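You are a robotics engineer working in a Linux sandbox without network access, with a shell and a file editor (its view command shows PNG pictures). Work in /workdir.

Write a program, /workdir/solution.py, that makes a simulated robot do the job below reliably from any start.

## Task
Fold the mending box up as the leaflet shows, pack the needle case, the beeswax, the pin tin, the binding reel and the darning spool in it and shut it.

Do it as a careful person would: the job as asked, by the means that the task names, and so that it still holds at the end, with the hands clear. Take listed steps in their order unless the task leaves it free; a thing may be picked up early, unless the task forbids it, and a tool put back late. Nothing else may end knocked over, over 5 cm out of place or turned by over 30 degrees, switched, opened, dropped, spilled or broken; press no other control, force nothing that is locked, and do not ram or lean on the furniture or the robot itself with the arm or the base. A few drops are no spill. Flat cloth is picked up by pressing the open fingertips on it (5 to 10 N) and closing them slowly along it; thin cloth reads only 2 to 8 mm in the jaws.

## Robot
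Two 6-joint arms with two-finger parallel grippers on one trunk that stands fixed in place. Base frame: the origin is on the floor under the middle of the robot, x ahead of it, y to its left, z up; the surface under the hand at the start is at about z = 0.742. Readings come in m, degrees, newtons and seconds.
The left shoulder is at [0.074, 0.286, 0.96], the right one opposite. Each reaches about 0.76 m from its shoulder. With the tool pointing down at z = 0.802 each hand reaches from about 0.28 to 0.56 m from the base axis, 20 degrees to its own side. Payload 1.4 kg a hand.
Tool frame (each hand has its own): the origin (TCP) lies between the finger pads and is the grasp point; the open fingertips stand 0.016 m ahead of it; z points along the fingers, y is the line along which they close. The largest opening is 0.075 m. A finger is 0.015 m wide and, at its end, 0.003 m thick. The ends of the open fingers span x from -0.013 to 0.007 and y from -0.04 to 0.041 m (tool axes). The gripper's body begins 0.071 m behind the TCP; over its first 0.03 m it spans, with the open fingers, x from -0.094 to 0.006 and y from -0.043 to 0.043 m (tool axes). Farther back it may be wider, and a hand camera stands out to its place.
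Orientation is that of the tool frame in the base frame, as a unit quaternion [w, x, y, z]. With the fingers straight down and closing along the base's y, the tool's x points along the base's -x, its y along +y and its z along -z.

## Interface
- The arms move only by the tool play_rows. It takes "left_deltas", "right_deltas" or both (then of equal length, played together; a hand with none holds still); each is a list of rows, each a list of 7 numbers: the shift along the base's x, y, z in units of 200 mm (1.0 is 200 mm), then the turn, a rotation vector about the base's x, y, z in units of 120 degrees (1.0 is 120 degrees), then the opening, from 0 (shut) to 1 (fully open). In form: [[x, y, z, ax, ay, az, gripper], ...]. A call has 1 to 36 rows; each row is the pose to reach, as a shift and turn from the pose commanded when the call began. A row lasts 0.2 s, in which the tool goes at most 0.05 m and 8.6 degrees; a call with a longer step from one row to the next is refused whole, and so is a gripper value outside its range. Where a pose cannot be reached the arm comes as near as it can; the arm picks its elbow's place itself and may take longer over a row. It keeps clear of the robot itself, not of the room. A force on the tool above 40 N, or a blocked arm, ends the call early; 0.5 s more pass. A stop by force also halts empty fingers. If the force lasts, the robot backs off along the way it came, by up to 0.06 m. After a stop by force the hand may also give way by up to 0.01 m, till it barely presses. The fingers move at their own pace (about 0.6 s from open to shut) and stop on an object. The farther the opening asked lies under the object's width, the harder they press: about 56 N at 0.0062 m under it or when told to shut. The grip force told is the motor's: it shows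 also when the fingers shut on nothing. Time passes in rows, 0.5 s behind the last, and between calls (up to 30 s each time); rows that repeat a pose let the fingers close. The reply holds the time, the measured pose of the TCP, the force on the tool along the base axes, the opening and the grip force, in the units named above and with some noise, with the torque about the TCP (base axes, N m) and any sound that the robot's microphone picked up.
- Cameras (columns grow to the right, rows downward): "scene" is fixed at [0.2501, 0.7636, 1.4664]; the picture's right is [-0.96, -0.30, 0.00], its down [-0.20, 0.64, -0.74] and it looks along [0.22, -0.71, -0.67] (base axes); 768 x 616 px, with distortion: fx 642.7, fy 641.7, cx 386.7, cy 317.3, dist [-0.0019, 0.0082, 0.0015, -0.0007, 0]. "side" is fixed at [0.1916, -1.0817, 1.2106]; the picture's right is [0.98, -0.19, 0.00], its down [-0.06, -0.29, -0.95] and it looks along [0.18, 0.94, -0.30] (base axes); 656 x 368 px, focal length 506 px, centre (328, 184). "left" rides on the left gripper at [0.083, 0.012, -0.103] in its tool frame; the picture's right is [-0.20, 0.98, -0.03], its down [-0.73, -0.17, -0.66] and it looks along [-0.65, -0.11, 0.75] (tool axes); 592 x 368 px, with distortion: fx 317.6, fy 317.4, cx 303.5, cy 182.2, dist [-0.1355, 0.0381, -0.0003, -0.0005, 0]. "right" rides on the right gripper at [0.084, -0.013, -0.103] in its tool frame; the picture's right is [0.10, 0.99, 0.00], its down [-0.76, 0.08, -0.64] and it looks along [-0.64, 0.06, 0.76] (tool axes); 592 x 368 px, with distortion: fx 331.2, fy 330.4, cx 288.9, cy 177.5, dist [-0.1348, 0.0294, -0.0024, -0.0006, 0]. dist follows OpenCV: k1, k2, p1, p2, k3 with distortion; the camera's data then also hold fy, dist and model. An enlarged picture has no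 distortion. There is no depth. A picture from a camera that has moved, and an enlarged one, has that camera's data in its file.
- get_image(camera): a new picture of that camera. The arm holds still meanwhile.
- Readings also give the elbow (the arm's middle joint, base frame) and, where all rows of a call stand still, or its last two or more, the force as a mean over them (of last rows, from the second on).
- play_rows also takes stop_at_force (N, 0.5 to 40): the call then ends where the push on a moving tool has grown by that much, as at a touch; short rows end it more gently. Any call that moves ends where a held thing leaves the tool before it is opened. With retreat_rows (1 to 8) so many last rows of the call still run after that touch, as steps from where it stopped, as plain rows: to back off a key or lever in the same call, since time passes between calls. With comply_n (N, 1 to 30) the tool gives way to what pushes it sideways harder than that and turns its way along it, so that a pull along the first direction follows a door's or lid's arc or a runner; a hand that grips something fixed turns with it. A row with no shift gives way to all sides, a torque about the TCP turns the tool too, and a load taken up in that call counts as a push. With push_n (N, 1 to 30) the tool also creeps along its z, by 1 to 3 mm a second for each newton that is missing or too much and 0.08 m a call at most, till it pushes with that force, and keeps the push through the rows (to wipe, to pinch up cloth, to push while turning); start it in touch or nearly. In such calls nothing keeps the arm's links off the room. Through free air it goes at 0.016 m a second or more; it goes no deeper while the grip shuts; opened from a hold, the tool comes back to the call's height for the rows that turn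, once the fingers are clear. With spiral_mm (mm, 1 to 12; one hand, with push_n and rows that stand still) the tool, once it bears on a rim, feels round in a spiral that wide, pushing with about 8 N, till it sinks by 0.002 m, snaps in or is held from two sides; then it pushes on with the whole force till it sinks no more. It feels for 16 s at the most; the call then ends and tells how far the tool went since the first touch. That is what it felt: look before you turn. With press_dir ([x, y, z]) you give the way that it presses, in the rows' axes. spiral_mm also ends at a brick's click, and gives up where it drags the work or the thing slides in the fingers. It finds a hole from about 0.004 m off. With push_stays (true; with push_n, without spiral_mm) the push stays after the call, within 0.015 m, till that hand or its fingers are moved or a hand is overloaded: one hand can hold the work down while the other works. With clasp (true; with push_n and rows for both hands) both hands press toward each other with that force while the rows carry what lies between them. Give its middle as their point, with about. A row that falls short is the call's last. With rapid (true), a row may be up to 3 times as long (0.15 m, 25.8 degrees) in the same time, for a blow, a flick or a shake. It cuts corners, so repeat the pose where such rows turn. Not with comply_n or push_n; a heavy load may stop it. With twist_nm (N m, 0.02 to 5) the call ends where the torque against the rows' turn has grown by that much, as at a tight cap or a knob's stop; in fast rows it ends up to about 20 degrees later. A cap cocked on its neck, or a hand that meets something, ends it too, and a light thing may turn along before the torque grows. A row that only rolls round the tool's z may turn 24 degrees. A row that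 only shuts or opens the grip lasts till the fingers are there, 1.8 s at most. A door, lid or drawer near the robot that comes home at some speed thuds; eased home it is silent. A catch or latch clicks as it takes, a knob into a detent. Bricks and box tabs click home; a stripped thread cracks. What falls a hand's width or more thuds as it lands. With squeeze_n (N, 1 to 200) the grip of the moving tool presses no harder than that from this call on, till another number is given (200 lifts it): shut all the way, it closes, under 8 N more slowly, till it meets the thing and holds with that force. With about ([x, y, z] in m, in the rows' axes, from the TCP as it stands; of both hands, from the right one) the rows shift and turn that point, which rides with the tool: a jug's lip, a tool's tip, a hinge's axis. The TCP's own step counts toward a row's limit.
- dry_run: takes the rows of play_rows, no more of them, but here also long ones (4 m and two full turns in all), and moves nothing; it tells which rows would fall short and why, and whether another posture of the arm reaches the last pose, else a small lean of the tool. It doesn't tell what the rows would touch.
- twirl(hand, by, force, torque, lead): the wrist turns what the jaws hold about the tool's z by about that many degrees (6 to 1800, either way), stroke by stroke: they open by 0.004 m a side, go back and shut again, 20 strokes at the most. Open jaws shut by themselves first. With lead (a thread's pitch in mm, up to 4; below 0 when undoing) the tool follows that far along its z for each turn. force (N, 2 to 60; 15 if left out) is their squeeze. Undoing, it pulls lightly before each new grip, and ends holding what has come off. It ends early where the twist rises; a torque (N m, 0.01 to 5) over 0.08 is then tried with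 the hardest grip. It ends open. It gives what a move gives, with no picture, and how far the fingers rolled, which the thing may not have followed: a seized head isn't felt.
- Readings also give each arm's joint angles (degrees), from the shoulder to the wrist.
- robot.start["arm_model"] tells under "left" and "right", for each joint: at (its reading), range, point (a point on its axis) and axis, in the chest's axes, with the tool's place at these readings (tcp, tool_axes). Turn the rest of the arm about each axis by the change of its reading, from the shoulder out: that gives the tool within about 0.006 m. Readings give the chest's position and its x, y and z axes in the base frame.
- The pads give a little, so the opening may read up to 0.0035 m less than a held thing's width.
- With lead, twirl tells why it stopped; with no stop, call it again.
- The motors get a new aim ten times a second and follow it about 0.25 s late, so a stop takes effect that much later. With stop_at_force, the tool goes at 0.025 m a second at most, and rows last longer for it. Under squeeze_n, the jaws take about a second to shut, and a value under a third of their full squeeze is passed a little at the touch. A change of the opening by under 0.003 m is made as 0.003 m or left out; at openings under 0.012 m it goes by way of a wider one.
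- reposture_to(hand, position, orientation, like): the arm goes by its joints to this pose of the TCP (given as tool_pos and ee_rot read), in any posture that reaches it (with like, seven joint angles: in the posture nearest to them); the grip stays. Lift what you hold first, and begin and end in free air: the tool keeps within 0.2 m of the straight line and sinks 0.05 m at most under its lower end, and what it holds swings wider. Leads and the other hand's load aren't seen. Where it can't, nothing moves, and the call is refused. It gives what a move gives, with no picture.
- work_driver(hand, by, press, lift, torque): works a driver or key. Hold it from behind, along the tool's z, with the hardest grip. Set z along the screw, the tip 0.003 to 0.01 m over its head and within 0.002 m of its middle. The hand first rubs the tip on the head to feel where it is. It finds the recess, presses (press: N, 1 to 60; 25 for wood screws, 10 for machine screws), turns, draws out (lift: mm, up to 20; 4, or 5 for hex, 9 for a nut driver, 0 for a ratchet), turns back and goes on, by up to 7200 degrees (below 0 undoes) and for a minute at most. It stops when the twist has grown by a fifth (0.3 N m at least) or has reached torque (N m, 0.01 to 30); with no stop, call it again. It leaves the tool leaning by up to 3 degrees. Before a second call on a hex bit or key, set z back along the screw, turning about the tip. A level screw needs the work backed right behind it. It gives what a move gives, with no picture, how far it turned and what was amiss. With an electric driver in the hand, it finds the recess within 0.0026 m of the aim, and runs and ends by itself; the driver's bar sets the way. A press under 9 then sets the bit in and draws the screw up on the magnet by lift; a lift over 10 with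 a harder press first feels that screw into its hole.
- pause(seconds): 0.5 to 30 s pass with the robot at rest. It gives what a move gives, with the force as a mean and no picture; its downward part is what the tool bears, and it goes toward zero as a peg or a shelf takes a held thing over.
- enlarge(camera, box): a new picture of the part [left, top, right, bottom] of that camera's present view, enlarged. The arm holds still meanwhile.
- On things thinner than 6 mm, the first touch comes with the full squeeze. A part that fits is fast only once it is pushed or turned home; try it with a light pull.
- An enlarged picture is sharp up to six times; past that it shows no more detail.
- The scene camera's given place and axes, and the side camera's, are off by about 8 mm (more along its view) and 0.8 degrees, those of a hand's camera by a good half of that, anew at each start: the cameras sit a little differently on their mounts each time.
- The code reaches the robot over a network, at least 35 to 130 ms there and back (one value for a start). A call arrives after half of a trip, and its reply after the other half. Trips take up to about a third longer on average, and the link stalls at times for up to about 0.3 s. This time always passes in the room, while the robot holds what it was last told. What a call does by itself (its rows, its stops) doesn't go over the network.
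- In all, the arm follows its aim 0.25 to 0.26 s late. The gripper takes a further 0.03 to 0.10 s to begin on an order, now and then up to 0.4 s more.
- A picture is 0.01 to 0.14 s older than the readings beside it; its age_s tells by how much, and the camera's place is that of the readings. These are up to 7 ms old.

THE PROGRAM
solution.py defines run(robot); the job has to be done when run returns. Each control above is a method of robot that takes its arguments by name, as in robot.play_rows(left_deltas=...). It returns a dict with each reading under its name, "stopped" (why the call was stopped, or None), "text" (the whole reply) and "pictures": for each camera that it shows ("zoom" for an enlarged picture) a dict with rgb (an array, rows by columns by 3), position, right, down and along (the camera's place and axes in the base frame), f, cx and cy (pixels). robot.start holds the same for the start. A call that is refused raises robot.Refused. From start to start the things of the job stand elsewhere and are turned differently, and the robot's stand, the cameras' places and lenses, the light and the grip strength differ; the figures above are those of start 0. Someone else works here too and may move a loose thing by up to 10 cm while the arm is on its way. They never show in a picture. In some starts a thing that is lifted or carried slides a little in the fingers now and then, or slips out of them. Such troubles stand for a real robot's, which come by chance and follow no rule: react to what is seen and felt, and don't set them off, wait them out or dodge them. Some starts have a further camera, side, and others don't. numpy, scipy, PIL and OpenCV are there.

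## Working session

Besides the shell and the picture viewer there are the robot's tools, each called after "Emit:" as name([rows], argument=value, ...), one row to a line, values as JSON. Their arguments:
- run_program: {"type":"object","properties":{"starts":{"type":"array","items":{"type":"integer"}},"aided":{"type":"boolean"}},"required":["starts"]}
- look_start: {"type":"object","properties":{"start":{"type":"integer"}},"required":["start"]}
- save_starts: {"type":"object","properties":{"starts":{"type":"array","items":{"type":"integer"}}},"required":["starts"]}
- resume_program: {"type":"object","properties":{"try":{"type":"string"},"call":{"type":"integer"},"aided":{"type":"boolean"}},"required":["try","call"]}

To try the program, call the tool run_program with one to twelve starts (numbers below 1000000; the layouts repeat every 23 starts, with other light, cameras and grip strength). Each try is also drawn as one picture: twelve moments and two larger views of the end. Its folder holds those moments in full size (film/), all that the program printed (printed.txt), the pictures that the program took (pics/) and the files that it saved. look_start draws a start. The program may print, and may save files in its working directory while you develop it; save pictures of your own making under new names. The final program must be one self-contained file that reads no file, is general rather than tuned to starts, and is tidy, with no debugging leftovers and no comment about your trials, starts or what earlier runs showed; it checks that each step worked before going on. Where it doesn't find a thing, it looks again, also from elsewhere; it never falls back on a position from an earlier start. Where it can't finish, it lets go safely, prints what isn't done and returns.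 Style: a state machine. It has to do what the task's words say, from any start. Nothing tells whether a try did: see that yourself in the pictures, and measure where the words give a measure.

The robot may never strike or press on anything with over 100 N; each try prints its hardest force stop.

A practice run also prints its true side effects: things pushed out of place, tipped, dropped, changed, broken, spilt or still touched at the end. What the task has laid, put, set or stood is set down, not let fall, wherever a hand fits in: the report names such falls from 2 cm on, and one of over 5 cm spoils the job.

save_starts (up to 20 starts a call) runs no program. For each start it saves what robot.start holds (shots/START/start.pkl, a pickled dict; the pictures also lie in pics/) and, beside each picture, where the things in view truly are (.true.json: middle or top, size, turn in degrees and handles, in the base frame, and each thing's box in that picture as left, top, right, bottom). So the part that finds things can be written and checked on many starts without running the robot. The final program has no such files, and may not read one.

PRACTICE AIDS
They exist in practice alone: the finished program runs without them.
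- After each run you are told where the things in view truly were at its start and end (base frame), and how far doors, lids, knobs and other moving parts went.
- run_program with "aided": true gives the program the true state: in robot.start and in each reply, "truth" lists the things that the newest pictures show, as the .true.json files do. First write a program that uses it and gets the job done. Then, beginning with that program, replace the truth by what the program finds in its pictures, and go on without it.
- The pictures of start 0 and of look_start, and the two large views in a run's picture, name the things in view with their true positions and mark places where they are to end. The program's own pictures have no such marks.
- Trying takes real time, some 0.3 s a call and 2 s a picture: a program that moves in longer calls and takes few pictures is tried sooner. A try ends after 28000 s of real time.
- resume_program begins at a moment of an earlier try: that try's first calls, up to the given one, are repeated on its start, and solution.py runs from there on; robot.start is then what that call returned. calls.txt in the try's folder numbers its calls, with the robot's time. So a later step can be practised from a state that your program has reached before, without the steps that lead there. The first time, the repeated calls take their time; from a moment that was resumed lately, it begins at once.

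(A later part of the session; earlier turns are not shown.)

```bash
cd /workdir && cat src/bench.py src/debug.py src/plan.py
```

```text
# ---------------------------------------------------------------------------------------------
# The bench: what is known about the surroundings, safe travel through them, and the cameras
# ---------------------------------------------------------------------------------------------

PARKING = [vec(swing, -28, 114, 70, 90, 0) * DEG for swing in (-45, -62, -25, -80, 0, 22)]


def box_distance(P, low, high):
    return np.linalg.norm(np.maximum(np.maximum(np.subtract(low, P), P - high), 0), axis=-1)


def ball_gap(A, B):
    """The least room between each set of balls in A and the one set B."""
    return ((cdist(A.reshape(-1, 4)[:, :3], B[:, :3]) - B[:, 3]).min(1).reshape(A.shape[:-1]) - A[..., 3]).min(-1)


def panel_gaps(frames, balls):
    """The room between each ball and each panel, as [..., ball, panel]."""
    gaps = []
    for i, panel in enumerate(PANELS.values()):
        F = frames[..., i, :3, :]
        local = (balls[..., :3] - F[..., None, :, 3]) @ F[..., :3]
        gaps.append(box_distance(local, [*panel['outline'].min(0), -THICK / 2], [*panel['outline'].max(0), THICK / 2]) - balls[..., 3])
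    return np.stack(gaps, -1)


class Bench(Rig):
    def __init__(self, robot):
        super().__init__(robot)
        self.random = np.random.default_rng(1)
        self.fixed = {name: View(pic) for name, pic in robot.start['pictures'].items() if name in ('scene', 'side')}
        self.lenses = {arm.side: robot.start['pictures'][arm.side] for arm in self.arms}
        self.parking = {arm: sorted(PARKING, key=lambda q: self.hidden_by(arm.balls(q, OPEN))) for arm in self.arms}
        self.table = 0.742
        self.box = None
        self.things = np.array([[9, 9, 9, 0.0]])

    def hidden_by(self, balls):
        """How much of the space in front of the robot the balls hide from the scene camera, in steps of 2 percent."""
        P = np.mgrid[0.2:0.65:0.03, -0.3:0.5:0.03, 0.75:0.86:0.1].reshape(3, -1).T
        return round(50 * behind(balls, P, self.fixed['scene'].T[:3, 3]).mean())

    def room(self, arm, B):
        """The least room between an arm's balls and the robot's trunk, its own shoulder and the things that stand about."""
        shelf = box_distance(B[..., :3], (-0.3, -0.45, 0), (0.135, 0.45, 0.905))
        trunk = np.minimum(shelf, np.hypot(B[..., 0] + 0.02, B[..., 1]) - 0.06) - B[..., 3]
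        hand, shoulder = B[..., LINKS:, :], B[..., :4, :] + vec(0, 0, -0.04, 0.012) * np.eye(4)[:, :1]
        own = np.linalg.norm(hand[..., None, :3] - shoulder[..., None, :, :3], axis=-1) - hand[..., 3:] - shoulder[..., None, :, 3]
        return np.min([trunk[..., 3:].min(-1), own.min((-1, -2)), ball_gap(B, self.things) + 0.012], 0)

    def clearances(self, arm, Q, gap):
        """For each posture, the arm's room from what stands about, from the other arm, the table and the carton."""
        other = self.other(arm)
        others = np.vstack([other.balls(q, other.gap) for q in (other.q, other.goal + other.lean(other.goal, other.push))])
        B = np.concatenate([arm.balls(Q, gap), arm.balls(Q, arm.gap)[:, LINKS:LINKS + FINGERS]], 1)
        return np.stack([self.room(arm, B), ball_gap(B, others), (B[..., 2] - B[..., 3]).min(-1) - self.table,
                         panel_gaps(self.box.stack, B).min((1, 2)) if self.box else np.ones(len(Q))], 1)

    def travel(self, arm, q, gap=None, margin=0.025):
        """Take an arm to joint readings q, round everything in its way."""
        gap = arm.gap if gap is None else gap
        ends = np.array([arm.goal, q])
        least = np.minimum(self.clearances(arm, ends, gap) - 2 * MM, margin)

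        def passable(a, b):
            P = np.linspace(a, b, int(np.abs(b - a) @ vec(0.55, 0.55, 0.4, 0.22, 0.2, 0.13) / 0.015) + 2)
            needed = np.minimum(margin, least + 0.06 * np.abs(P[:, None] - ends).max(2, keepdims=True)).min(1)
            return all((self.clearances(arm, P[k], gap) >= needed[k]).all() for k in (slice(1, None, 8), slice(None)))

        def raised(p, height):
            return np.clip(arm.reach(shifted(arm.true_chain(p)[0], UP * height)), arm.low, arm.high)

        def routes():
            yield [q]
            for height in (0.04, 0.09, 0.15):
                yield [raised(arm.goal, height), raised(q, height), q]
            for tries in range(400):
                ups = [raised(p, self.random.uniform(0, 0.12)) for p in (arm.goal, q)]
                via = np.mean(ups, 0) + self.random.uniform() * (PARKING[0] - np.mean(ups, 0)) * (0, 1, 1, 0, 0, 0)
                via = np.clip(via + self.random.normal(size=6) * (5 + tries / 10) * DEG, arm.low, arm.high)
                yield [[via, q], [ups[0], via, ups[1], q], [via, ups[1], q], [ups[0], via, q]][tries % 4]

        for route in routes():
            if all(passable(a, b) for a, b in zip([arm.goal] + route, route)):
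                return self.play({arm: [(p, gap, np.zeros(3)) for p in route]}, 0.22, 40)
        raise Stuck('no free way for the %s arm' % arm.side)

    def park(self, *arms):
        for arm in arms:
            if np.abs(arm.goal - self.parking[arm][0]).max() > DEG:
                self.travel(arm, self.parking[arm][0])

    def vantage(self, arm, point, distance, bearing=None):
        """A posture from which the hand's camera looks down on the point, if wished from this bearing; or None."""
        Q = self.random.uniform(vec(-30, -20, 35, -30, 40, -112), vec(85, 80, 140, 84, 140, 112), (40000, 6)) * DEG
        C = arm.camera(Q)
        toward = point - C[:, :3, 3]
        far = np.linalg.norm(toward, axis=1)
        toward /= far[:, None]
        wish = -UP if bearing is None else -unit(UP + 0.7 * level_axes(bearing)[0])
        cost = 3 * np.abs(np.log(far / distance)) + 2 * np.linalg.norm(toward - wish, axis=1) + 0.4 * np.abs(Q - arm.goal).max(1)
        centred = np.where((toward * C[:, :3, 2]).sum(1) > 0.97)[0]
        Q = Q[centred[np.argsort(cost[centred])[:150]]]
        Q = Q[self.clearances(arm, Q, OPEN).min(1) > 0.035] if len(Q) else Q
        return Q[0] if len(Q) else None

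    def all_balls(self):
        return np.vstack([arm.balls(arm.q, arm.width) for arm in self.arms])

    def hand_shot(self, arm):
        pic = self.robot.get_image(camera=arm.side)['pictures'][arm.side]
        return Shot(pic, arm.camera(arm.q), self.all_balls(), (0.15 * DEG, 0.5 * MM))

    def fixed_shot(self, camera, points=None):
        """A fixed camera's picture, enlarged round the points if there are any."""
        view = self.fixed[camera]
        if points is None:
            pic = self.robot.get_image(camera=camera)['pictures'][camera]
        else:
            U, size = np.nan_to_num(view.project(points)), vec(view.w, view.h)
            half = size * np.clip(((np.ptp(U, axis=0) + 30) / size).max(), 0.2, 0.95) / 2
            middle = np.clip((U.max(0) + U.min(0)) / 2, half, size - half)
            pic = self.robot.enlarge(camera=camera, box=[int(v) for v in (*(middle - half), *(middle + half))])['pictures']['zoom']
        return Shot(pic, view.T, self.all_balls(), (0.05 * DEG, MM))

    def register(self, camera):
        """Find a fixed camera's true pose from the flat blank. Tells whether it sees enough of it."""
        for points in (None, self.box.carry(CUT_OF, CUT_AT)):
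            shot = self.fixed_shot(camera, points)
            shot.slack = np.repeat((0.8 * DEG, 20 * MM), 3)
            if points is None:
                shot.T = shot.swing_onto(self.box, 3)
            _, (self.fixed[camera].T,), found = fit(self.box, [shot])
        count, part = share(found)
        log('register', camera, count, part)  #D
        return count > 100 and part > 0.7

    def find_blank(self):
        """Find the flat blank, and with it the table's height and the fixed cameras' true poses."""
        for _ in PARKING:
            self.park(*self.arms)
            for camera in sorted(self.fixed):
                shot = self.fixed_shot(camera)
                shot.slack = np.repeat((0.8 * DEG, 8 * MM), 3)
                box, _, found = fit(search_blank(shot, self.table), [shot], place=(0, 0, 0.1, 0.03, 0.03, 0.008), radii=(8, 6, 4, 3, 2))
                count, part = share(found)
                log('blank', camera, count, part)  #D
                if count > 120 and part > 0.7:
                    self.box, self.table = box, box.T[2, 3] - THICK / 2
                    self.fixed = {name: view for name, view in self.fixed.items() if self.register(name)}
                    return
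            for postures in self.parking.values():
                postures.append(postures.pop(0))
        raise Stuck('the flat box is nowhere to be seen')

    def refind_blank(self):
        """Follow the flat blank with the scene camera; returns how far it has moved."""
        before = self.box
        shot = self.fixed_shot('scene', before.carry(CUT_OF, CUT_AT))
        box, _, found = fit(before, [shot], place=(0, 0, 0.1, 0.03, 0.03, 0), radii=(14, 8, 5, 3, 2))
        if share(found)[1] < 0.8:
            shot = self.fixed_shot('scene')
            box, _, found = fit(search_blank(shot, before.T[2, 3]), [shot], place=(0, 0, 0.1, 0.03, 0.03, 0))
        if share(found)[0] < 60 or share(found)[1] < 0.65:
            return None
        self.box = box
        return np.linalg.norm(box.carry(CUT_OF, CUT_AT) - before.carry(CUT_OF, CUT_AT), axis=1).max()

    def telling_postures(self, arm, count):
        """Postures whose pictures of the blank together tell most about the arm's errors."""
        lens, nudges, offers = Shot(self.lenses[arm.side]), np.diag(ERROR_SPREAD) * 0.01, []
        lens.dark[:] = 0
        back = inv(self.box.T)
        tries = self.random.uniform(vec(-35, 0, 40, -15, 50, -110), vec(85, 80, 140, 82, 130, 110), (60000, 6)) * DEG
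        others = self.other(arm).balls(self.other(arm).goal, OPEN)
        for q, T in zip(tries, arm.chain(tries)[0]):
            x, y, z = apply(back, T[:3, 3])
            short = np.linalg.norm((T[:3, 3] - arm.base)[:2]) - np.linalg.norm((self.box.T[:3, 3] - arm.base)[:2])
            if not 0.075 < z < 0.2 or T[2, 2] > -0.6 or math.hypot(x, y) > 0.27 or short > 0.09:
                continue
            lens.balls = arm.balls(q, OPEN)
            index, flat, U, n, _ = lens.edges(self.box, arm.camera(q), NAMES)
            if len(U) < 130 or min(self.room(arm, lens.balls), ball_gap(lens.balls, others)) < 0.03:
                continue
            P, tip = self.box.carry(index, flat), apply(arm.true_chain(q)[0], TIP)
            J = np.nan_to_num([((lens.project(P, arm.camera(q, arm.errors + d)) - U) * n).sum(1) * 100 for d in nudges])
            K = np.array([apply(arm.true_chain(q, arm.errors + d)[0], TIP) - tip for d in nudges])
            offers.append((q, J @ J.T / 30, K @ K.T))
            if len(offers) == 120:
                break
        if len(offers) < count:
            raise Stuck('the %s camera gets no good view of the box' % arm.side)
        known, weight, chosen = np.eye(len(nudges)), sum(o[2] for o in offers), []
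        for _ in range(count):
            q, gain, _ = offers.pop(int(np.argmin([np.trace(np.linalg.solve(known + o[1], weight)) for o in offers])))
            known = known + gain
            chosen.append(q)
        return sorted(chosen, key=lambda q: q[5])

    def sight(self, arm, q):
        """Go to a posture and find the blank's edges in the hand camera's picture."""
        self.travel(arm, q, OPEN)
        shot = self.hand_shot(arm)
        shot.slack = np.repeat((3 * DEG, 15 * MM), 3)
        shot.T = shot.swing_onto(self.box, 8)
        _, _, (found,) = fit(self.box, [shot], radii=(12, 8, 5, 3, 2))
        count, part = share([found])
        if count > 60 and part > 0.75:
            return arm.q.copy(), shot, self.box, {key: value[found['good']][::2] for key, value in found.items()}

    def calibrate(self, arm):
        """Find the errors of an arm's readings and of its camera's mount, with the blank as the target."""
        def misses(x, sightings):
            return [shot.misses(box, arm.camera(q, ERROR_USUAL + x * ERROR_SPREAD), found) for q, shot, box, found in sightings]

        def solve(sightings):
            x = least_squares(lambda x: np.r_[np.concatenate(misses(x, sightings)) / 3, x], np.zeros(len(ERROR_USUAL))).x
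            return x, np.array([np.sqrt((r ** 2).mean()) for r in misses(x, sightings)])

        sightings = []
        for count in (11, 8, 8):
            for q in self.telling_postures(arm, count):
                seen = self.sight(arm, q)
                if seen is None or solve(sightings + [seen])[1].max() > 1.5:
                    self.refind_blank()
                    seen = self.sight(arm, q)
                if seen:
                    x, rms = solve(sightings + [seen])
                    if rms.max() < 2:
                        sightings.append(seen)
                        arm.errors = ERROR_USUAL + x * ERROR_SPREAD
            self.park(arm)
            if (self.refind_blank() or 0) > 2 * MM:
                sightings, arm.errors = [], ERROR_USUAL.copy()
            if len(sightings) >= 9:
                log('cal', arm.side, len(sightings), rms, arm.errors[:8] / DEG, arm.errors[8:11] / MM, arm.errors[11:14] / DEG, arm.errors[14:17] / MM)  #D
                self.sightings = getattr(self, 'sightings', {}); self.sightings[arm.side] = sightings  #D
                return
        raise Stuck('the %s arm could not be calibrated' % arm.side)

import pickle, time as _time
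np.set_printoptions(linewidth=200, suppress=True, precision=2)
class Spy:
    """dev wrapper: counts calls, keeps truth"""
    def __init__(s, robot):
        s.r = robot; s.start = robot.start; s.Refused = robot.Refused; s.n = 0; s.truth = {}; s.last = None; s.clock = 0
    def __getattr__(s, name):
        def f(**kw):
            s.n += 1
            r = getattr(s.r, name)(**kw); s.last = r; s.clock = r.get('clock', s.clock)
            if 'truth' in r: s.truth = {t['name'].replace('mending box ', ''): t for t in r['truth']}
            odd = [l for l in r['text'].splitlines() if not l.startswith(('left_', 'right_', 'clock', 'chest', 'taken')) and 'joints allow' not in l and 'times; it' not in l]
            if odd: log('  REPLY', odd)
            return r
        return f
SPY = None; REC = []
def log(*a):
    with open('log.txt', 'a') as f: print('[%d %.0fs]' % (SPY.n, SPY.clock) if SPY else '', *[round(float(x), 2) if isinstance(x, (float, np.floating)) else x for x in a], file=f)
def spy(robot):
    global SPY
    SPY = Spy(robot); return SPY
TRUE = {'left side': 'sideL', 'right side': 'sideR', 'left front ear': 'earL', 'right front ear': 'earR', 'left back ear': 'rearL', 'right back ear': 'rearR', 'front wall': 'front', 'wall top': 'top', 'inner wall': 'inner', 'back wall': 'back', 'lid': 'lid', 'left lid wing': 'wingL', 'right lid wing': 'wingR', 'lid flap': 'flap'}
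def true_angles(): return {TRUE[k]: t['now'] for k, t in SPY.truth.items() if k in TRUE}
def tell(*a):
    b = SPY.truth.get('mending box', {})
    log(*a, '| TRUE', b.get('centre'), b.get('yaw'), b.get('tilt'), ' '.join('%s=%g' % kv for kv in sorted(true_angles().items()) if kv[1]))
def plain(o):
    if isinstance(o, dict): return {k: plain(v) for k, v in o.items()}
    if isinstance(o, (list, tuple)): return type(o)(plain(v) for v in o)
    if isinstance(o, Arm): return {'__arm': o.side}
    if type(o).__name__ in ('Carton', 'View', 'Shot', 'Item', 'Ground'): return {'__c': type(o).__name__, 'd': plain({k: v for k, v in o.__dict__.items() if k not in ('colour', 'pale', 'dark')})}
    return o
def unplain(o, arms):
    if isinstance(o, dict):
        if '__arm' in o: return arms[o['__arm']]
        if '__c' in o:
            c = globals()[o['__c']]; x = c.__new__(c); x.__dict__.update(unplain(o['d'], arms)); return x
        return {k: unplain(v, arms) for k, v in o.items()}
    if isinstance(o, (list, tuple)): return type(o)(unplain(v, arms) for v in o)
    return o
def save(b, name):
    d = plain({k: v for k, v in b.__dict__.items() if k != 'robot'})
    pickle.dump((d, {a.side: a.__dict__ for a in b.arms}, SPY.n), open('ck_%s.pkl' % name, 'wb')); log('SAVED', name); pickle.dump(REC, open('rec.pkl', 'wb'))
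def load(path, cls, robot=None):
    d, ad, n = pickle.load(open(path, 'rb')); arms = {}
    for k, v in ad.items(): arms[k] = Arm.__new__(Arm); arms[k].__dict__.update({'push': np.zeros(3), **v})
    b = cls.__new__(cls); b.__dict__.update(unplain(d, arms))
    if robot: b.robot = spy(robot); SPY.n = n
    return b
def peek(b, P, half=0.07, cams=('scene',)):
    for cam in cams:
        v = b.scene if cam == 'scene' else b.sideview
        u = v.project(P); h = half * v.f[0] / np.linalg.norm(P - v.T[:3, 3]); w = h * v.w / v.h
        try: b.robot.enlarge(camera=cam, box=[int(max(0, u[0] - w)), int(max(0, u[1] - h)), int(min(v.w, u[0] + w)), int(min(v.h, u[1] + h))])
        except Exception as e: log('peek', e)
def local(b, P): return apply(inv(b.box.T), P) / MM
def state(b, arm, tag=''):
    log(tag, arm.side, 'aim', local(b, apply(arm.aim, TIP)), 'tip', local(b, arm.tip), 'F', arm.force @ b.box.T[:3, :3], 'w', arm.width / MM)


class Repertoire:
    """All the ways of one step, as arrays, with what each leaves between the hand and the carton."""

    def __init__(self, box, script, options):
        made = [(option, *script(box, **option)) for option in options]
        made = [m for m in made if m[2] < 1]
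        self.box, self.script, self.options, self.cost = box, script, [m[0] for m in made], np.array([m[2] for m in made])
        self.ways = [m[1] for m in made]
        self.T, self.gap, self.push = (np.array([[getattr(s, field) for s in way] for way in self.ways]) for field in ('T', 'gap', 'push'))
        self.known = {}

    def hand_ease(self, arm, k):
        """1 or more where the hand has ample room beside the carton and over the table; 0 where it has none."""
        if (arm, k) not in self.known:
            B = arm.hand_balls(self.T[k], self.gap[k])
            gaps = panel_gaps(np.array([s.box.stack for s in self.ways[k]]), B)
            gaps[:, :FINGERS] += np.array([[name in s.touch for name in NAMES] for s in self.ways[k]])[:, None]
            gaps = np.minimum(gaps.min(2), B[..., 2] - B[..., 3] - self.box.T[2, 3] + (np.arange(B.shape[1]) < PADS) * 0.008)
            self.known[arm, k] = min(gaps[:, :PADS].min() / 0.003, gaps[:, PADS:].min() / 0.012)
        return self.known[arm, k]


Plan = namedtuple('Plan', 'merit arm option pin swept')


class Planner(Bench):
    """Chooses an arm and a way for a step, and a place where the other hand can hold the carton down meanwhile."""

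    def offers(self, stock, M, arms=None):
        """The ways that an arm can take with the carton moved by M, the likeliest first."""
        ranked = []
        for arm in (arms or self.arms) if stock.ways else ():
            Q = arm.reach(M @ stock.T)
            sent = Q + arm.lean(Q, stock.push @ M[:3, :3].T)
            ease = np.minimum(arm.spare(Q), arm.spare(sent)).min(1) / (10 * DEG)
            smooth = np.abs(np.diff(Q, axis=1)).max((1, 2)) < 70 * DEG
            ranked += [(min(ease[k], 1) - stock.cost[k], ease[k], arm, k, Q[k], sent[k]) for k in np.where((ease > 0.25) & smooth)[0]]
        for bound, ease, arm, k, Q, sent in sorted(ranked, key=lambda r: -r[0]):
            ease = min(ease, stock.hand_ease(arm, k), 1)
            if ease > 0.25:
                B = arm.balls(np.vstack([Q, sent]), np.tile(stock.gap[k], 2))
                links = B[:len(Q), :LINKS]
                low = min(panel_gaps(M @ np.array([s.box.stack for s in stock.ways[k]]), links).min(), (links[..., 2] - links[..., 3]).min() - self.table)
                ease = min(ease, (self.room(arm, B).min() - 0.01) / 0.02, low / 0.02)
                if ease > 0.25:
                    yield bound, ease, arm, k, B

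    def pins(self, arm, box, force, spots):
        """Postures in which shut fingertips can press the carton down, the room they have, and their balls."""
        rows = np.array(list(itertools.product(range(len(spots)), (0, 20, 35, 50), (-35, 0, 35), (-100, -50, 0, 50, 100))))
        P = apply(box.T, np.c_[spots, np.full(len(spots), 1.5)] * MM)[rows[:, 0]]
        yaw = np.arctan2(*(P - arm.base)[:, 1::-1].T)
        T = arm.chain(np.c_[-arm.mirror * yaw, 0 * yaw, 0 * yaw, (rows[:, 1:] * (-1, 1, 1) + (180, 90, 0)) * DEG])[0]
        T[:, :3, 3] = P - T[:, :3, :3] @ TIP - UP * ((blade(np.eye(4), 0) - TIP) @ T[:, 2, :3].T).min(0)[:, None]
        Q, above = arm.reach(T), arm.reach(pose(p=0.04 * UP) @ T)
        sent = Q + arm.lean(Q, -force * UP)
        ease = np.min([arm.spare(q) for q in (Q, sent, above)], 0) / (10 * DEG)
        T, Q, sent, ease = (a[ease > 0.25] for a in (T, Q, sent, ease))
        B = np.stack([arm.balls(Q, 0.0), arm.balls(sent, 0.0)], 1)
        if len(B):
            gaps = panel_gaps(box.stack, B[:, 0])
            gaps[:, LINKS:LINKS + PADS, 0] = 1
            ease = np.min([ease, (self.room(arm, B).min(1) - 0.01) / 0.02, gaps.min((1, 2)) / 0.016 - 0.15, 1.3 * -T[:, 2, 2] - 0.2], 0)
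        best = np.argsort(-ease)[:(ease > 0.25).sum()]
        return T[best], ease[best], B[best]

    def plan(self, stock, hold=None, M=np.eye(4), enough=9.0, arms=None, avoid=None):
        """The best plan, or None. `hold` is the force with which the other hand presses, and the spots where it may."""
        best, pins, tried = None, {}, 0
        for bound, ease, arm, k, B in self.offers(stock, M, arms):
            if best and best.merit >= min(bound, enough) or tried == 12:
                break
            pin, swept = None, bulk(B[::2]).reshape(-1, 4)
            if avoid is not None:
                ease = min(ease, (ball_gap(swept, avoid) - 0.008) / 0.025)
            if hold:
                if arm not in pins:
                    pins[arm] = self.pins(self.other(arm), stock.box.placed(M @ stock.box.T), *hold)
                T, pin_ease, P = pins[arm]
                if not len(T):
                    continue
                tried += 1
                between = ball_gap(bulk(P).reshape(len(P), -1, 4), swept)
                likely = np.argsort(-np.minimum(pin_ease, between / 0.03))[:4]
                both = np.minimum(pin_ease[likely], (ball_gap(P[likely], B.reshape(-1, 4)).min(1) - 0.012) / 0.025)
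                ease, pin = min(ease, both.max()), T[likely[both.argmax()]]
            if ease > 0.25 and (best is None or ease - stock.cost[k] > best.merit):
                best = Plan(ease - stock.cost[k], arm, stock.options[k], pin, swept)
        return best

    def duet(self, lead, seconds, M=np.eye(4)):
        """Plans for one arm to take the lead, and the other one the rest while it keeps clear of the first; or None."""
        firsts = filter(None, (self.plan(lead, None, M, arms=[arm]) for arm in self.arms))
        teams = [[first] + [self.plan(stock, None, M, arms=[self.other(first.arm)], avoid=first.swept) for stock in seconds] for first in firsts]
        return max(filter(all, teams), key=lambda team: min(plan.merit for plan in team), default=None)


def bulk(B):
    """The few balls that make up most of an arm."""
    return B[..., np.r_[5:LINKS, LINKS + PADS:B.shape[-2]:4, LINKS, -7, -6], :]
```

```bash
cd /workdir && cat src/ways.py src/steps0.py
```

```text
# ---------------------------------------------------------------------------------------------
# Ways to work the carton. Each gives the hand's stations for one choice of grip and posture.
# ---------------------------------------------------------------------------------------------

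Station = namedtuple('Station', 'phase T gap box touch push', defaults=((), np.zeros(3)))
BLADE = np.array([(x, y, 16 - back) for back in np.arange(0.3, 50) for x in (5.5, 0, -6.5 - 0.7 * back) for y in (0, 3 + back / 7)]) * MM


def choices(**values):
    return [dict(zip(values, row)) for row in itertools.product(*values.values())]


def hand_of(name):
    return 1 if name.endswith('R') else -1


def blade(T, gap, fingers=(1, -1)):
    """Points on the edges of the fingers."""
    return apply(T, np.vstack([(BLADE + (0, gap / 2, 0)) * (1, finger, 1) for finger in fingers]))


def touching(T, points, box, panel):
    """The tool moved square to a panel till the first of its points meets the outer face, and that spot of the panel."""
    local = apply(inv(box.frame[panel]), points)
    local = local[within(PANELS[panel]['outline'], local)]
    spot = local[local[:, 2].argmax()]
    return shifted(T, box.along(0, 0, -THICK / 2 - spot[2], panel)), spot / MM


def gripping(box, panel, spot, inward, skew, flip):
    """Tool pose that holds a panel by its faces, with the fingertips at this spot."""
    z = rot(UP * skew * DEG) @ vec(*inward, 0)
    return tip_at(box.frame[panel][:3, :3] @ np.column_stack([flip * np.cross(UP, z), flip * UP, z]), box.at(*spot, 0, panel))


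def backed(T, distance):
    return shifted(T, -distance * T[:3, 2])


def rocked(box, crease, angle):
    """The whole carton tipped over the front or back edge of its floor."""
    return box.placed(box.T @ turn_about(PANELS[crease]['hinge'], PANELS[crease]['axis'], -angle * DEG))


def ear_lift(box, ear, flip, follow):
    """One finger bears on the end of a flat ear and takes it up by friction."""
    end, inward = (-130, box.along(0, 1)) if ear.startswith('ear') else (124, box.along(0, -1))
    gap, x = 0.03, hand_of(ear) * (110 if end < 0 else 113)
    R = aimed(-UP + 0.14 * inward, flip * box.along(1, 0))
    pad = TIP - vec(0, gap / 2, 0) * np.sign(R[:, 1] @ inward)

    def at(state, ahead, up=0.0):
        turn = state.frame[ear][:3, :3] @ box.T[:3, :3].T
        turned = rot(rotvec(turn) * follow) @ R
        return pose(turned, state.at(x, end, -1.1, ear) + turn @ inward * ahead + UP * up - turned @ pad), gap, state

    flat = box.bent(**{ear: 0})
    near = NAMES
    way = [Station('over', *at(flat, -0.005, 0.03)), Station('near', *at(flat, -0.005, 0.009)),
           Station('meet', *at(flat, -0.005), near), Station('meet', *at(flat, 0), near, -4 * UP),
           Station('meet', *at(flat, 0.001), near, 3.5 * inward - 4 * UP)]
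    for angle in (10, 22, 36, 52, 68):
        state = box.bent(**{ear: angle})
        way.append(Station('lift', *at(state, 0.001), [ear], 3.5 * state.along(0, -np.sign(end), 0, ear)))
    away = shifted(way[-1].T, 0.02 * UP - 0.01 * inward)
    return way + [Station('leave', away, gap, box.bent(**{ear: 32})), Station('leave', shifted(away, 0.02 * UP), gap, box.bent(**{ear: 32}))], 0


def straddling(box, panel, T, spot, gap, run):
    """Stations that bring the open fingers round a panel and shut them, and by how much they rub it on the way."""
    T = tip_at(T[:3, :3], box.at(*spot, 0, panel))
    normal = box.along(0, 0, 1, panel)
    inward = unit(T[:3, 2] - normal * (normal @ T[:3, 2]))
    T = shifted(T, 0.009 * (T[:3, 2] - inward))
    T = shifted(T, UP * max(0, box.T[2, 3] - 0.5 * MM - blade(T, gap)[:, 2].min()))
    rub = 0
    for finger in (1, -1):
        local = apply(inv(box.frame[panel]), blade(T, gap, [finger]))
        rub = (THICK / 2 - local[within(PANELS[panel]['outline'], local), 2] * np.sign(finger * T[:3, 1] @ normal)).max(initial=rub)
    near = shifted(T, 2 * MM * UP - run * inward)
    return [Station('over', backed(near, 0.025), gap, box), Station('near', near, gap, box),
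            Station('meet', T, gap, box, [panel]), Station('grip', T, 0.0, box, [panel])], rub


def releasing(station, run):
    return [station._replace(phase='open', gap=0.024), station._replace(phase='leave', gap=0.024, T=backed(station.T, run))]


def side_fold(box, ear, twist, skew, flip, angle, backward=0):
    """Take a raised ear by its faces, and with it swing the side wall up to this angle. Past upright the ear is bent back."""
    side, m = PANELS[ear]['parent'], hand_of(ear)
    end = -1 if ear.startswith('ear') else 1
    spot = (m * 115, end * 104 - 2)

    def held(phase, wall, bend):
        state = box.bent(**{side: wall, ear: bend})
        return Station(phase, gripping(state, ear, spot, (-m, 0), m * end * skew, flip), 0.0, state, [ear, side])

    start, rest = box[side] + twist, resting(angle) + 5
    way, rub = straddling(box, ear, held('bend', start, box[ear]).T, spot, 0.026, 0.03)
    way += [held('bend', wall, np.interp(wall, (85, 112, 128), (box[ear], 2, -backward))) for wall in np.linspace(start, angle, 7)]
    way += [held('ease', wall, np.interp(wall, (95, 128), (box[ear] if angle <= 90 else 5, -backward))) for wall in np.linspace(angle, rest, 4)[1:]]
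    return way + releasing(way[-1], 0.05), rub / 0.005 + abs(skew - 10) / 200 + twist / 300


def leaning(box, tilt, bearing, roll):
    return box.T[:3, :3] @ rot(tilt * DEG * level_axes(bearing * DEG)[0]) @ aimed(-UP, level_axes(roll * DEG)[0])


def bearing_on(R, gap, fingers, box, panel, edge, depth):
    """Tool pose in which the fingers bear on a wall's outer face this far in from its edge, or with their flank on that edge."""
    F, axis = box.frame[panel], PANELS[panel]['axis']
    inward, z = np.cross(axis, UP), R[:, 2] @ F[:3, :3]
    slope = rot(axis * max(0, math.atan2(-z[2], z @ inward)))
    inward, ahead, edge = F[:3, :3] @ slope @ inward, F[:3, :3] @ slope @ UP, box.at(*edge, -1.5, panel)
    P = blade(pose(R), gap, fingers)
    start = P[(P @ (R[:, 2] + ahead / 3)).argmax()]
    P = P[(start - P) @ inward < depth] - start
    return pose(R, edge + depth * inward - start - (P @ ahead).max() * ahead)


def ear_fold(box, ear, tilt, bearing, roll, follow, angle):
    """Shut fingertips sweep a standing ear round, well past square."""
    end, R = -1 if ear.startswith('ear') else 1, leaning(box, tilt, bearing, roll)
    way, cost = [], 0
    for bend in np.linspace(min(box[ear], 20), angle, 6):
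        state = box.bent(**{ear: bend})
        T = tip_at(R @ rot(-UP * hand_of(ear) * end * follow * bend * DEG), state.at(hand_of(ear) * 111, end * 113, 0, ear))
        met, spot = touching(T, blade(T, 0), state, ear)
        cost = max(cost, (apart(met, T)[0] / 0.014) ** 2, (110 - abs(spot[1])) / 20)
        way.append(Station('bend', met, 0.0, state, [ear], state.along(0, 0, 1.5, ear)))
    clear = shifted(way[0].T, way[0].box.along(0, 0, -0.012, ear))
    eased = [station._replace(phase='ease', push=np.zeros(3)) for station in way[-2:1:-1]]
    return [Station('over', shifted(clear, 0.045 * UP), 0.0, box), Station('near', clear, 0.0, box)] + way + eased + [
        eased[-1]._replace(phase='leave', T=backed(eased[-1].T, 0.055))], cost


def rocking(box, crease, side, skew, flip, angle):
    """Hold a side wall and tip the tray onto its front or back wall, which the table folds."""
    m, end = hand_of(side), -1 if crease == 'front' else 1
    spot = (m * 109, end * 40)

    def held(phase, tilt, bend):
        state = rocked(box.bent(**{crease: max(tilt, bend)}), crease, tilt)
        return Station(phase, shifted(gripping(state, side, spot, (-m, 0), -m * end * skew, flip), UP * MM * min(tilt, 2)), 0.0, state, [side])

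    way = straddling(box, side, held('meet', 0, 0).T, spot, 0.026, 0.048)[0]
    way += [held('bend', tilt, box[crease]) for tilt in np.linspace(0, angle, 6)[1:]]
    way += [held('ease', tilt, resting(angle) + 5) for tilt in np.linspace(angle, 0, 6)[1:]]
    return way + releasing(way[-1], 0.06), abs(skew - 20) / 200


def carrying(box, panel, along, twist, skew, flip, route):
    """Take the carton by a panel that stands up, and slide it through the poses of the route."""
    m = hand_of(panel)
    spot, inward = {'ear': ((m * 112, -108), (0, 1)), 'rea': ((m * 112, 102), (0, -1)), 'sid': ((m * 111, along), (-m, 0)),
                    'fro': ((along, -97), (0, 1))}[panel[:3]]
    held = box.bent(**{panel: box[panel] + twist})
    T = gripping(held, panel, spot, inward, skew, flip)
    way, touch = straddling(box, panel, T, spot, 0.032, 0.042)[0], [panel]
    if panel == 'front':
        middle, touch = box.along(0, 0.0033), ['front', 'top', 'inner', 'earL', 'earR']
        way, T = [s._replace(T=shifted(s.T, middle), touch=touch) for s in way], shifted(T, middle)
    way += [Station('carry', place @ inv(box.T) @ T, 0.0, held.placed(place), touch) for place in [box.T] + route]
    return way + releasing(way[-1], 0.05), abs(skew) / 150 + twist / 150


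def rolling(box, x, skew, flip, tilt):
    """One finger pushes the inner wall up and over; the other comes down outside, and the two press the double wall shut."""
    def at(phase, front, top, inner, force):
        state, curl = box.bent(front=front, top=top, inner=inner), top + inner
        R = box.T[:3, :3] @ rot(vec(np.interp(curl, (90, 155), (tilt, 0)) * DEG, 0, 0)) @ rot(vec(0, skew * DEG, 0)) @ aimed(-UP, (flip, 0, 0))
        finger, gap = np.sign(R[:, 1] @ box.along(0, 1)), np.interp(front, (30, 70), (0.012, 0.046))
        if curl > 90:
            gap = min(gap, apply(inv(box.T), state.at(x, -156, -1.5, 'inner'))[1] + 0.0785 + 0.005 * (curl < 170))
        push = state.along(0, 0, force, 'inner')
        push[:2] *= np.interp(curl, (90, 140), (1, 0))
        return Station(phase, bearing_on(R, gap, [finger], state, 'inner', (x, -168.4), 0.0125), gap, state, ['front', 'top', 'inner'], push)

    now, top, inner = box['front'], box['top'], box['inner']
    first = at('near', now, top, inner, 0)
    way = [first._replace(phase='over', T=shifted(first.T, box.along(0, -0.03, 0.03))), first._replace(T=shifted(first.T, box.along(0, -0.012)))]
    way += [at('raise', front, top + 6, inner + 5, 2) for front in np.linspace(now, 90, 4)]
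    way += [at('roll', 91, curl, 13, 5) for curl in (15, 30, 45, 60, 75, 90)]
    way += [at('roll', 90, 92, curl, 6) for curl in (25, 38, 50, 62, 74)]
    last = at('press', 90, 90, 90, 0)
    return way + [last._replace(gap=0.0), last._replace(phase='open', gap=0.03),
                  last._replace(phase='leave', gap=0.03, T=backed(last.T, 0.065))], abs(skew) / 120 + abs(x) / 200 + abs(tilt - 30) / 100


def seating(box, x, skew, flip):
    """Shut fingertips press on the double wall from above, which sends its tabs home."""
    R = box.T[:3, :3] @ rot(vec(0, skew * DEG, 0)) @ aimed(-UP, (0, flip, 0))
    T, touch = tip_at(R, box.at(x, -72, 46)), ['front', 'top', 'inner', 'earL', 'earR']
    over = Station('over', shifted(T, 0.04 * UP), 0.0, box)
    return [over, Station('near', shifted(T, 0.008 * UP), 0.0, box, touch), Station('press', T, 0.0, box, touch, -18 * UP),
            Station('ease', T, 0.0, box, touch), over._replace(phase='leave')], abs(skew) / 100 + abs(x) / 200


def edge_fold(box, panel, along, skew, flip, twist, sink, angle):
    """Take a wing or the flap by its faces and bend it to this angle, while the lid sinks by `sink` degrees."""
    m = hand_of(panel)
    spot, inward = ((along, 279.5), (0, -1)) if panel == 'flap' else ((m * 103, 205 + along / 2), (-m, 0))

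    def held(phase, bend, low):
        state = rocked(box.bent(**{panel: bend}), 'back', low)
        return Station(phase, gripping(state, panel, spot, inward, skew, flip), 0.0, state, [panel])

    way = straddling(box, panel, held('bend', box[panel] + twist, 0).T, spot, 0.034, 0.035)[0]
    way += [held('bend', *both) for both in np.linspace((box[panel] + twist, 0), (angle, sink), 6)]
    way += [held('ease', *both) for both in np.linspace((angle, sink), (resting(angle) + 5, 0), 4)[1:]]
    return way + releasing(way[-1], 0.045), abs(skew) / 250 + sink / 250 + twist / 300


def spanning(box, upper, lower, skew, flip):
    """Tool pose and opening that put one fingertip on each of two points, which lie one behind the other."""
    x, y = -flip * box.along(1, 0), flip * unit(upper - lower)
    R = rot(flip * y * skew * DEG) @ np.column_stack([x, y, np.cross(x, y)])
    return pose(R, (upper + lower) / 2 - R @ (TIP - vec(0.006, 0, 0) * np.sign(skew) * flip)), np.linalg.norm(upper - lower)


def steadying(box, depth, skew, flip):
    """Hold the tray down and back while the lid comes over: one fingertip on top of the front wall, one before it."""
    T, gap = spanning(box, box.at(0, -71.5, 44.5), box.at(0, -78, 44.5 - depth), skew, flip)
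    touch, after = ['front', 'top', 'inner', 'earL', 'earR'], box.bent(back=90, lid=58)

    def at(phase, y, z, state=box, push=(0, 0)):
        return Station(phase, shifted(T, box.along(0, y, z) * MM), gap, state, touch, box.along(0, *push))

    return [at('over', -35, 25), at('near', -14, 4), at('meet', 0, 4), at('meet', 0, 0, box, (0, -5)), at('hold', 0, 0, after, (6, -18)),
            at('leave', 0, 0, after), at('leave', -20, 12, after)], abs(skew) / 120 + abs(depth - 10) / 20


def lid_push(box, x, tilt, bearing, roll):
    """Shut fingertips bring the lid up and over, and then stand behind the back wall."""
    R = leaning(box, tilt, bearing, roll)

    def at(phase, back, lid, depth):
        state = box.bent(back=back, lid=lid)
        T = bearing_on(R, 0, (1, -1), state, 'lid', (x, 263.2), depth * MM)
        return Station(phase, T, 0.0, state, ['lid', 'flap'], state.along(0, 0, 220 / (143 - depth), 'lid'))

    first = at('near', box['back'], box['lid'], 20)._replace(push=np.zeros(3))
    clear = shifted(first.T, box.along(0, 0.018))
    way = [first._replace(phase='over', T=shifted(clear, box.along(0, 0.025, 0.03))), first._replace(T=clear)]
    way += [at('raise', *stage, 20) for stage in ((48, 8), (60, 15), (72, 20), (80, 28)) if sum(stage) > box['back'] + box['lid']]
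    way += [at('lower', *stage) for stage in ((85, 32, 55), (90, 34, 85), (90, 42, 88), (90, 50, 90), (90, 58, 90))]
    state = box.bent(back=90, lid=62)
    T = shifted(bearing_on(R, 0, (1, -1), state, 'back', (x, 119.7), 0.01), box.along(0, -0.002))
    behind, touch = shifted(T, box.along(0, 0.015)), ['lid', 'back', 'rearL', 'rearR']
    way += [Station('round', P, 0.0, state, touch) for P in (shifted(way[-1].T, box.along(0, 0.012, 0.012)), shifted(behind, 0.035 * UP), behind)]
    state = state.bent(lid=90, flap=90)
    return way + [Station('brace', T, 0.0, state, touch, box.along(0, -1)), Station('leave', behind, 0.0, state, touch),
                  Station('leave', backed(behind, 0.05), 0.0, state)], abs(x) / 150 + abs(bearing - 180) / 300


def tucking(box, x, skew, flip):
    """One fingertip holds the lid down, the other bends the flap in and leads it behind the front wall."""
    def at(phase, lid, flap, upper, lower, force):
        state = box.bent(back=90, lid=lid, flap=flap)
        T, gap = spanning(box, state.at(x, 119.7 + upper, -1.5, 'lid'), state.at(x, 119.7 + lower[0], lower[1], 'lid'), skew, flip)
        return Station(phase, T, gap, state, ['lid', 'flap', 'top', 'inner', 'front', 'earL', 'earR'], state.along(0, *force, 'lid'))

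    def bending(phase, lid, flap, clear=0):
        lower = 143.5 + (24 * math.cos(flap * DEG) + 1.5) / math.sin(flap * DEG) + clear
        return at(phase, lid, flap, min(lower - 36, 131), (lower, 24), (-max(0, flap - box['flap']) ** 0.5 / 2, 1.3))

    first = bending('hold', 62, box['flap'], 4)
    above = first._replace(box=first.box.bent(lid=58), push=np.zeros(3))
    way = [above._replace(phase='over', T=shifted(first.T, 0.055 * UP)), above._replace(phase='near', T=shifted(first.T, 0.028 * UP)), first]
    way += [bending('tuck', *stage) for stage in ((63, 70), (65, 90), (68, 103), (72, 111), (78.5, 111)) if stage[1] > box['flap']]
    way += [at('free', 79, 97, 100, lower, (0, 2)) for lower in ((145, 17), (152, 8), (152, -4))]
    way += [at('shut', 90, 90, 100, (151, -4), (0, 4)), at('press', 90, 90, 100, (151, -4), (0, 12))]
    eased = way[-1]._replace(phase='ease', push=np.zeros(3))
    return way + [eased, eased._replace(phase='leave', T=shifted(eased.T, 0.05 * UP))], abs(x) / 150 + abs(skew) / 150


def resting(angle):
    """The angle that a crease springs back to after it was bent this far."""
    return np.interp(angle, (15, 47, 87, 108, 137, 170), (0, 19, 43, 55, 76, 111))


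FLIPS = (1, -1)
FLOOR = list(itertools.product((-60, 0, 60), (-45, 0, 45)))
POSTURES = [dict(tilt=tilt, bearing=bearing, roll=roll) for tilt, step in ((0, 360), (20, 60), (40, 45)) for bearing in range(0, 360, step) for roll in range(0, 360, 45)]
Step = namedtuple('Step', 'script options hold', defaults=(None,))
def s_lift(*ears): return Step(ear_lift, choices(ear=ears, flip=FLIPS, follow=[0.35]), (20, FLOOR))
def s_side(ear, a, back=0): return Step(side_fold, choices(ear=[ear], twist=(0, 12, 24, 36), skew=range(-50, 71, 15), flip=FLIPS, angle=[a], backward=[back]))
def s_ear(ear, a=140): return Step(ear_fold, [dict(ear=ear, follow=f, angle=a, **p) for p in POSTURES for f in (0, 0.7)], (12, FLOOR))
def s_rock(c, a): return Step(rocking, choices(crease=[c], side=('sideL', 'sideR'), skew=(0, 10, 20, 30, 38, 46), flip=FLIPS, angle=[a]))
def s_roll(): return Step(rolling, choices(x=(-30, 0, 30), skew=(-40, -20, 0, 20, 40), flip=FLIPS, tilt=(20, 30, 40)), (25, list(itertools.product((-50, -25, 0, 25, 50), (10, 35)))))
def s_edge(p, a): return Step(edge_fold, choices(panel=[p], along=(-40, 40), skew=range(-60, 61, 15), flip=FLIPS, twist=(0, 18, 35), sink=(0, 20, 40) if p == 'flap' else (0, 25), angle=[a]))
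def s_carry(panels, route, twists=(0,)): return Step(carrying, choices(panel=panels, along=(-40, 0, 40), twist=twists, skew=(-30, 0, 30), flip=FLIPS, route=[route]))
def s_seat(): return Step(seating, choices(x=(-30, 0, 30), skew=(-30, -15, 0, 15, 30), flip=FLIPS))
S_LID = Step(lid_push, choices(x=(-30, 0, 30), tilt=(30, 40, 52), bearing=range(120, 241, 20), roll=(-30, 0, 30, 150, 180, 210)))
S_TUCK = Step(tucking, choices(x=(-25, 0, 25), skew=range(-45, 46, 15), flip=FLIPS))
S_STEADY = Step(steadying, choices(depth=(8, 10, 13), skew=range(-45, 46, 15), flip=FLIPS))
```

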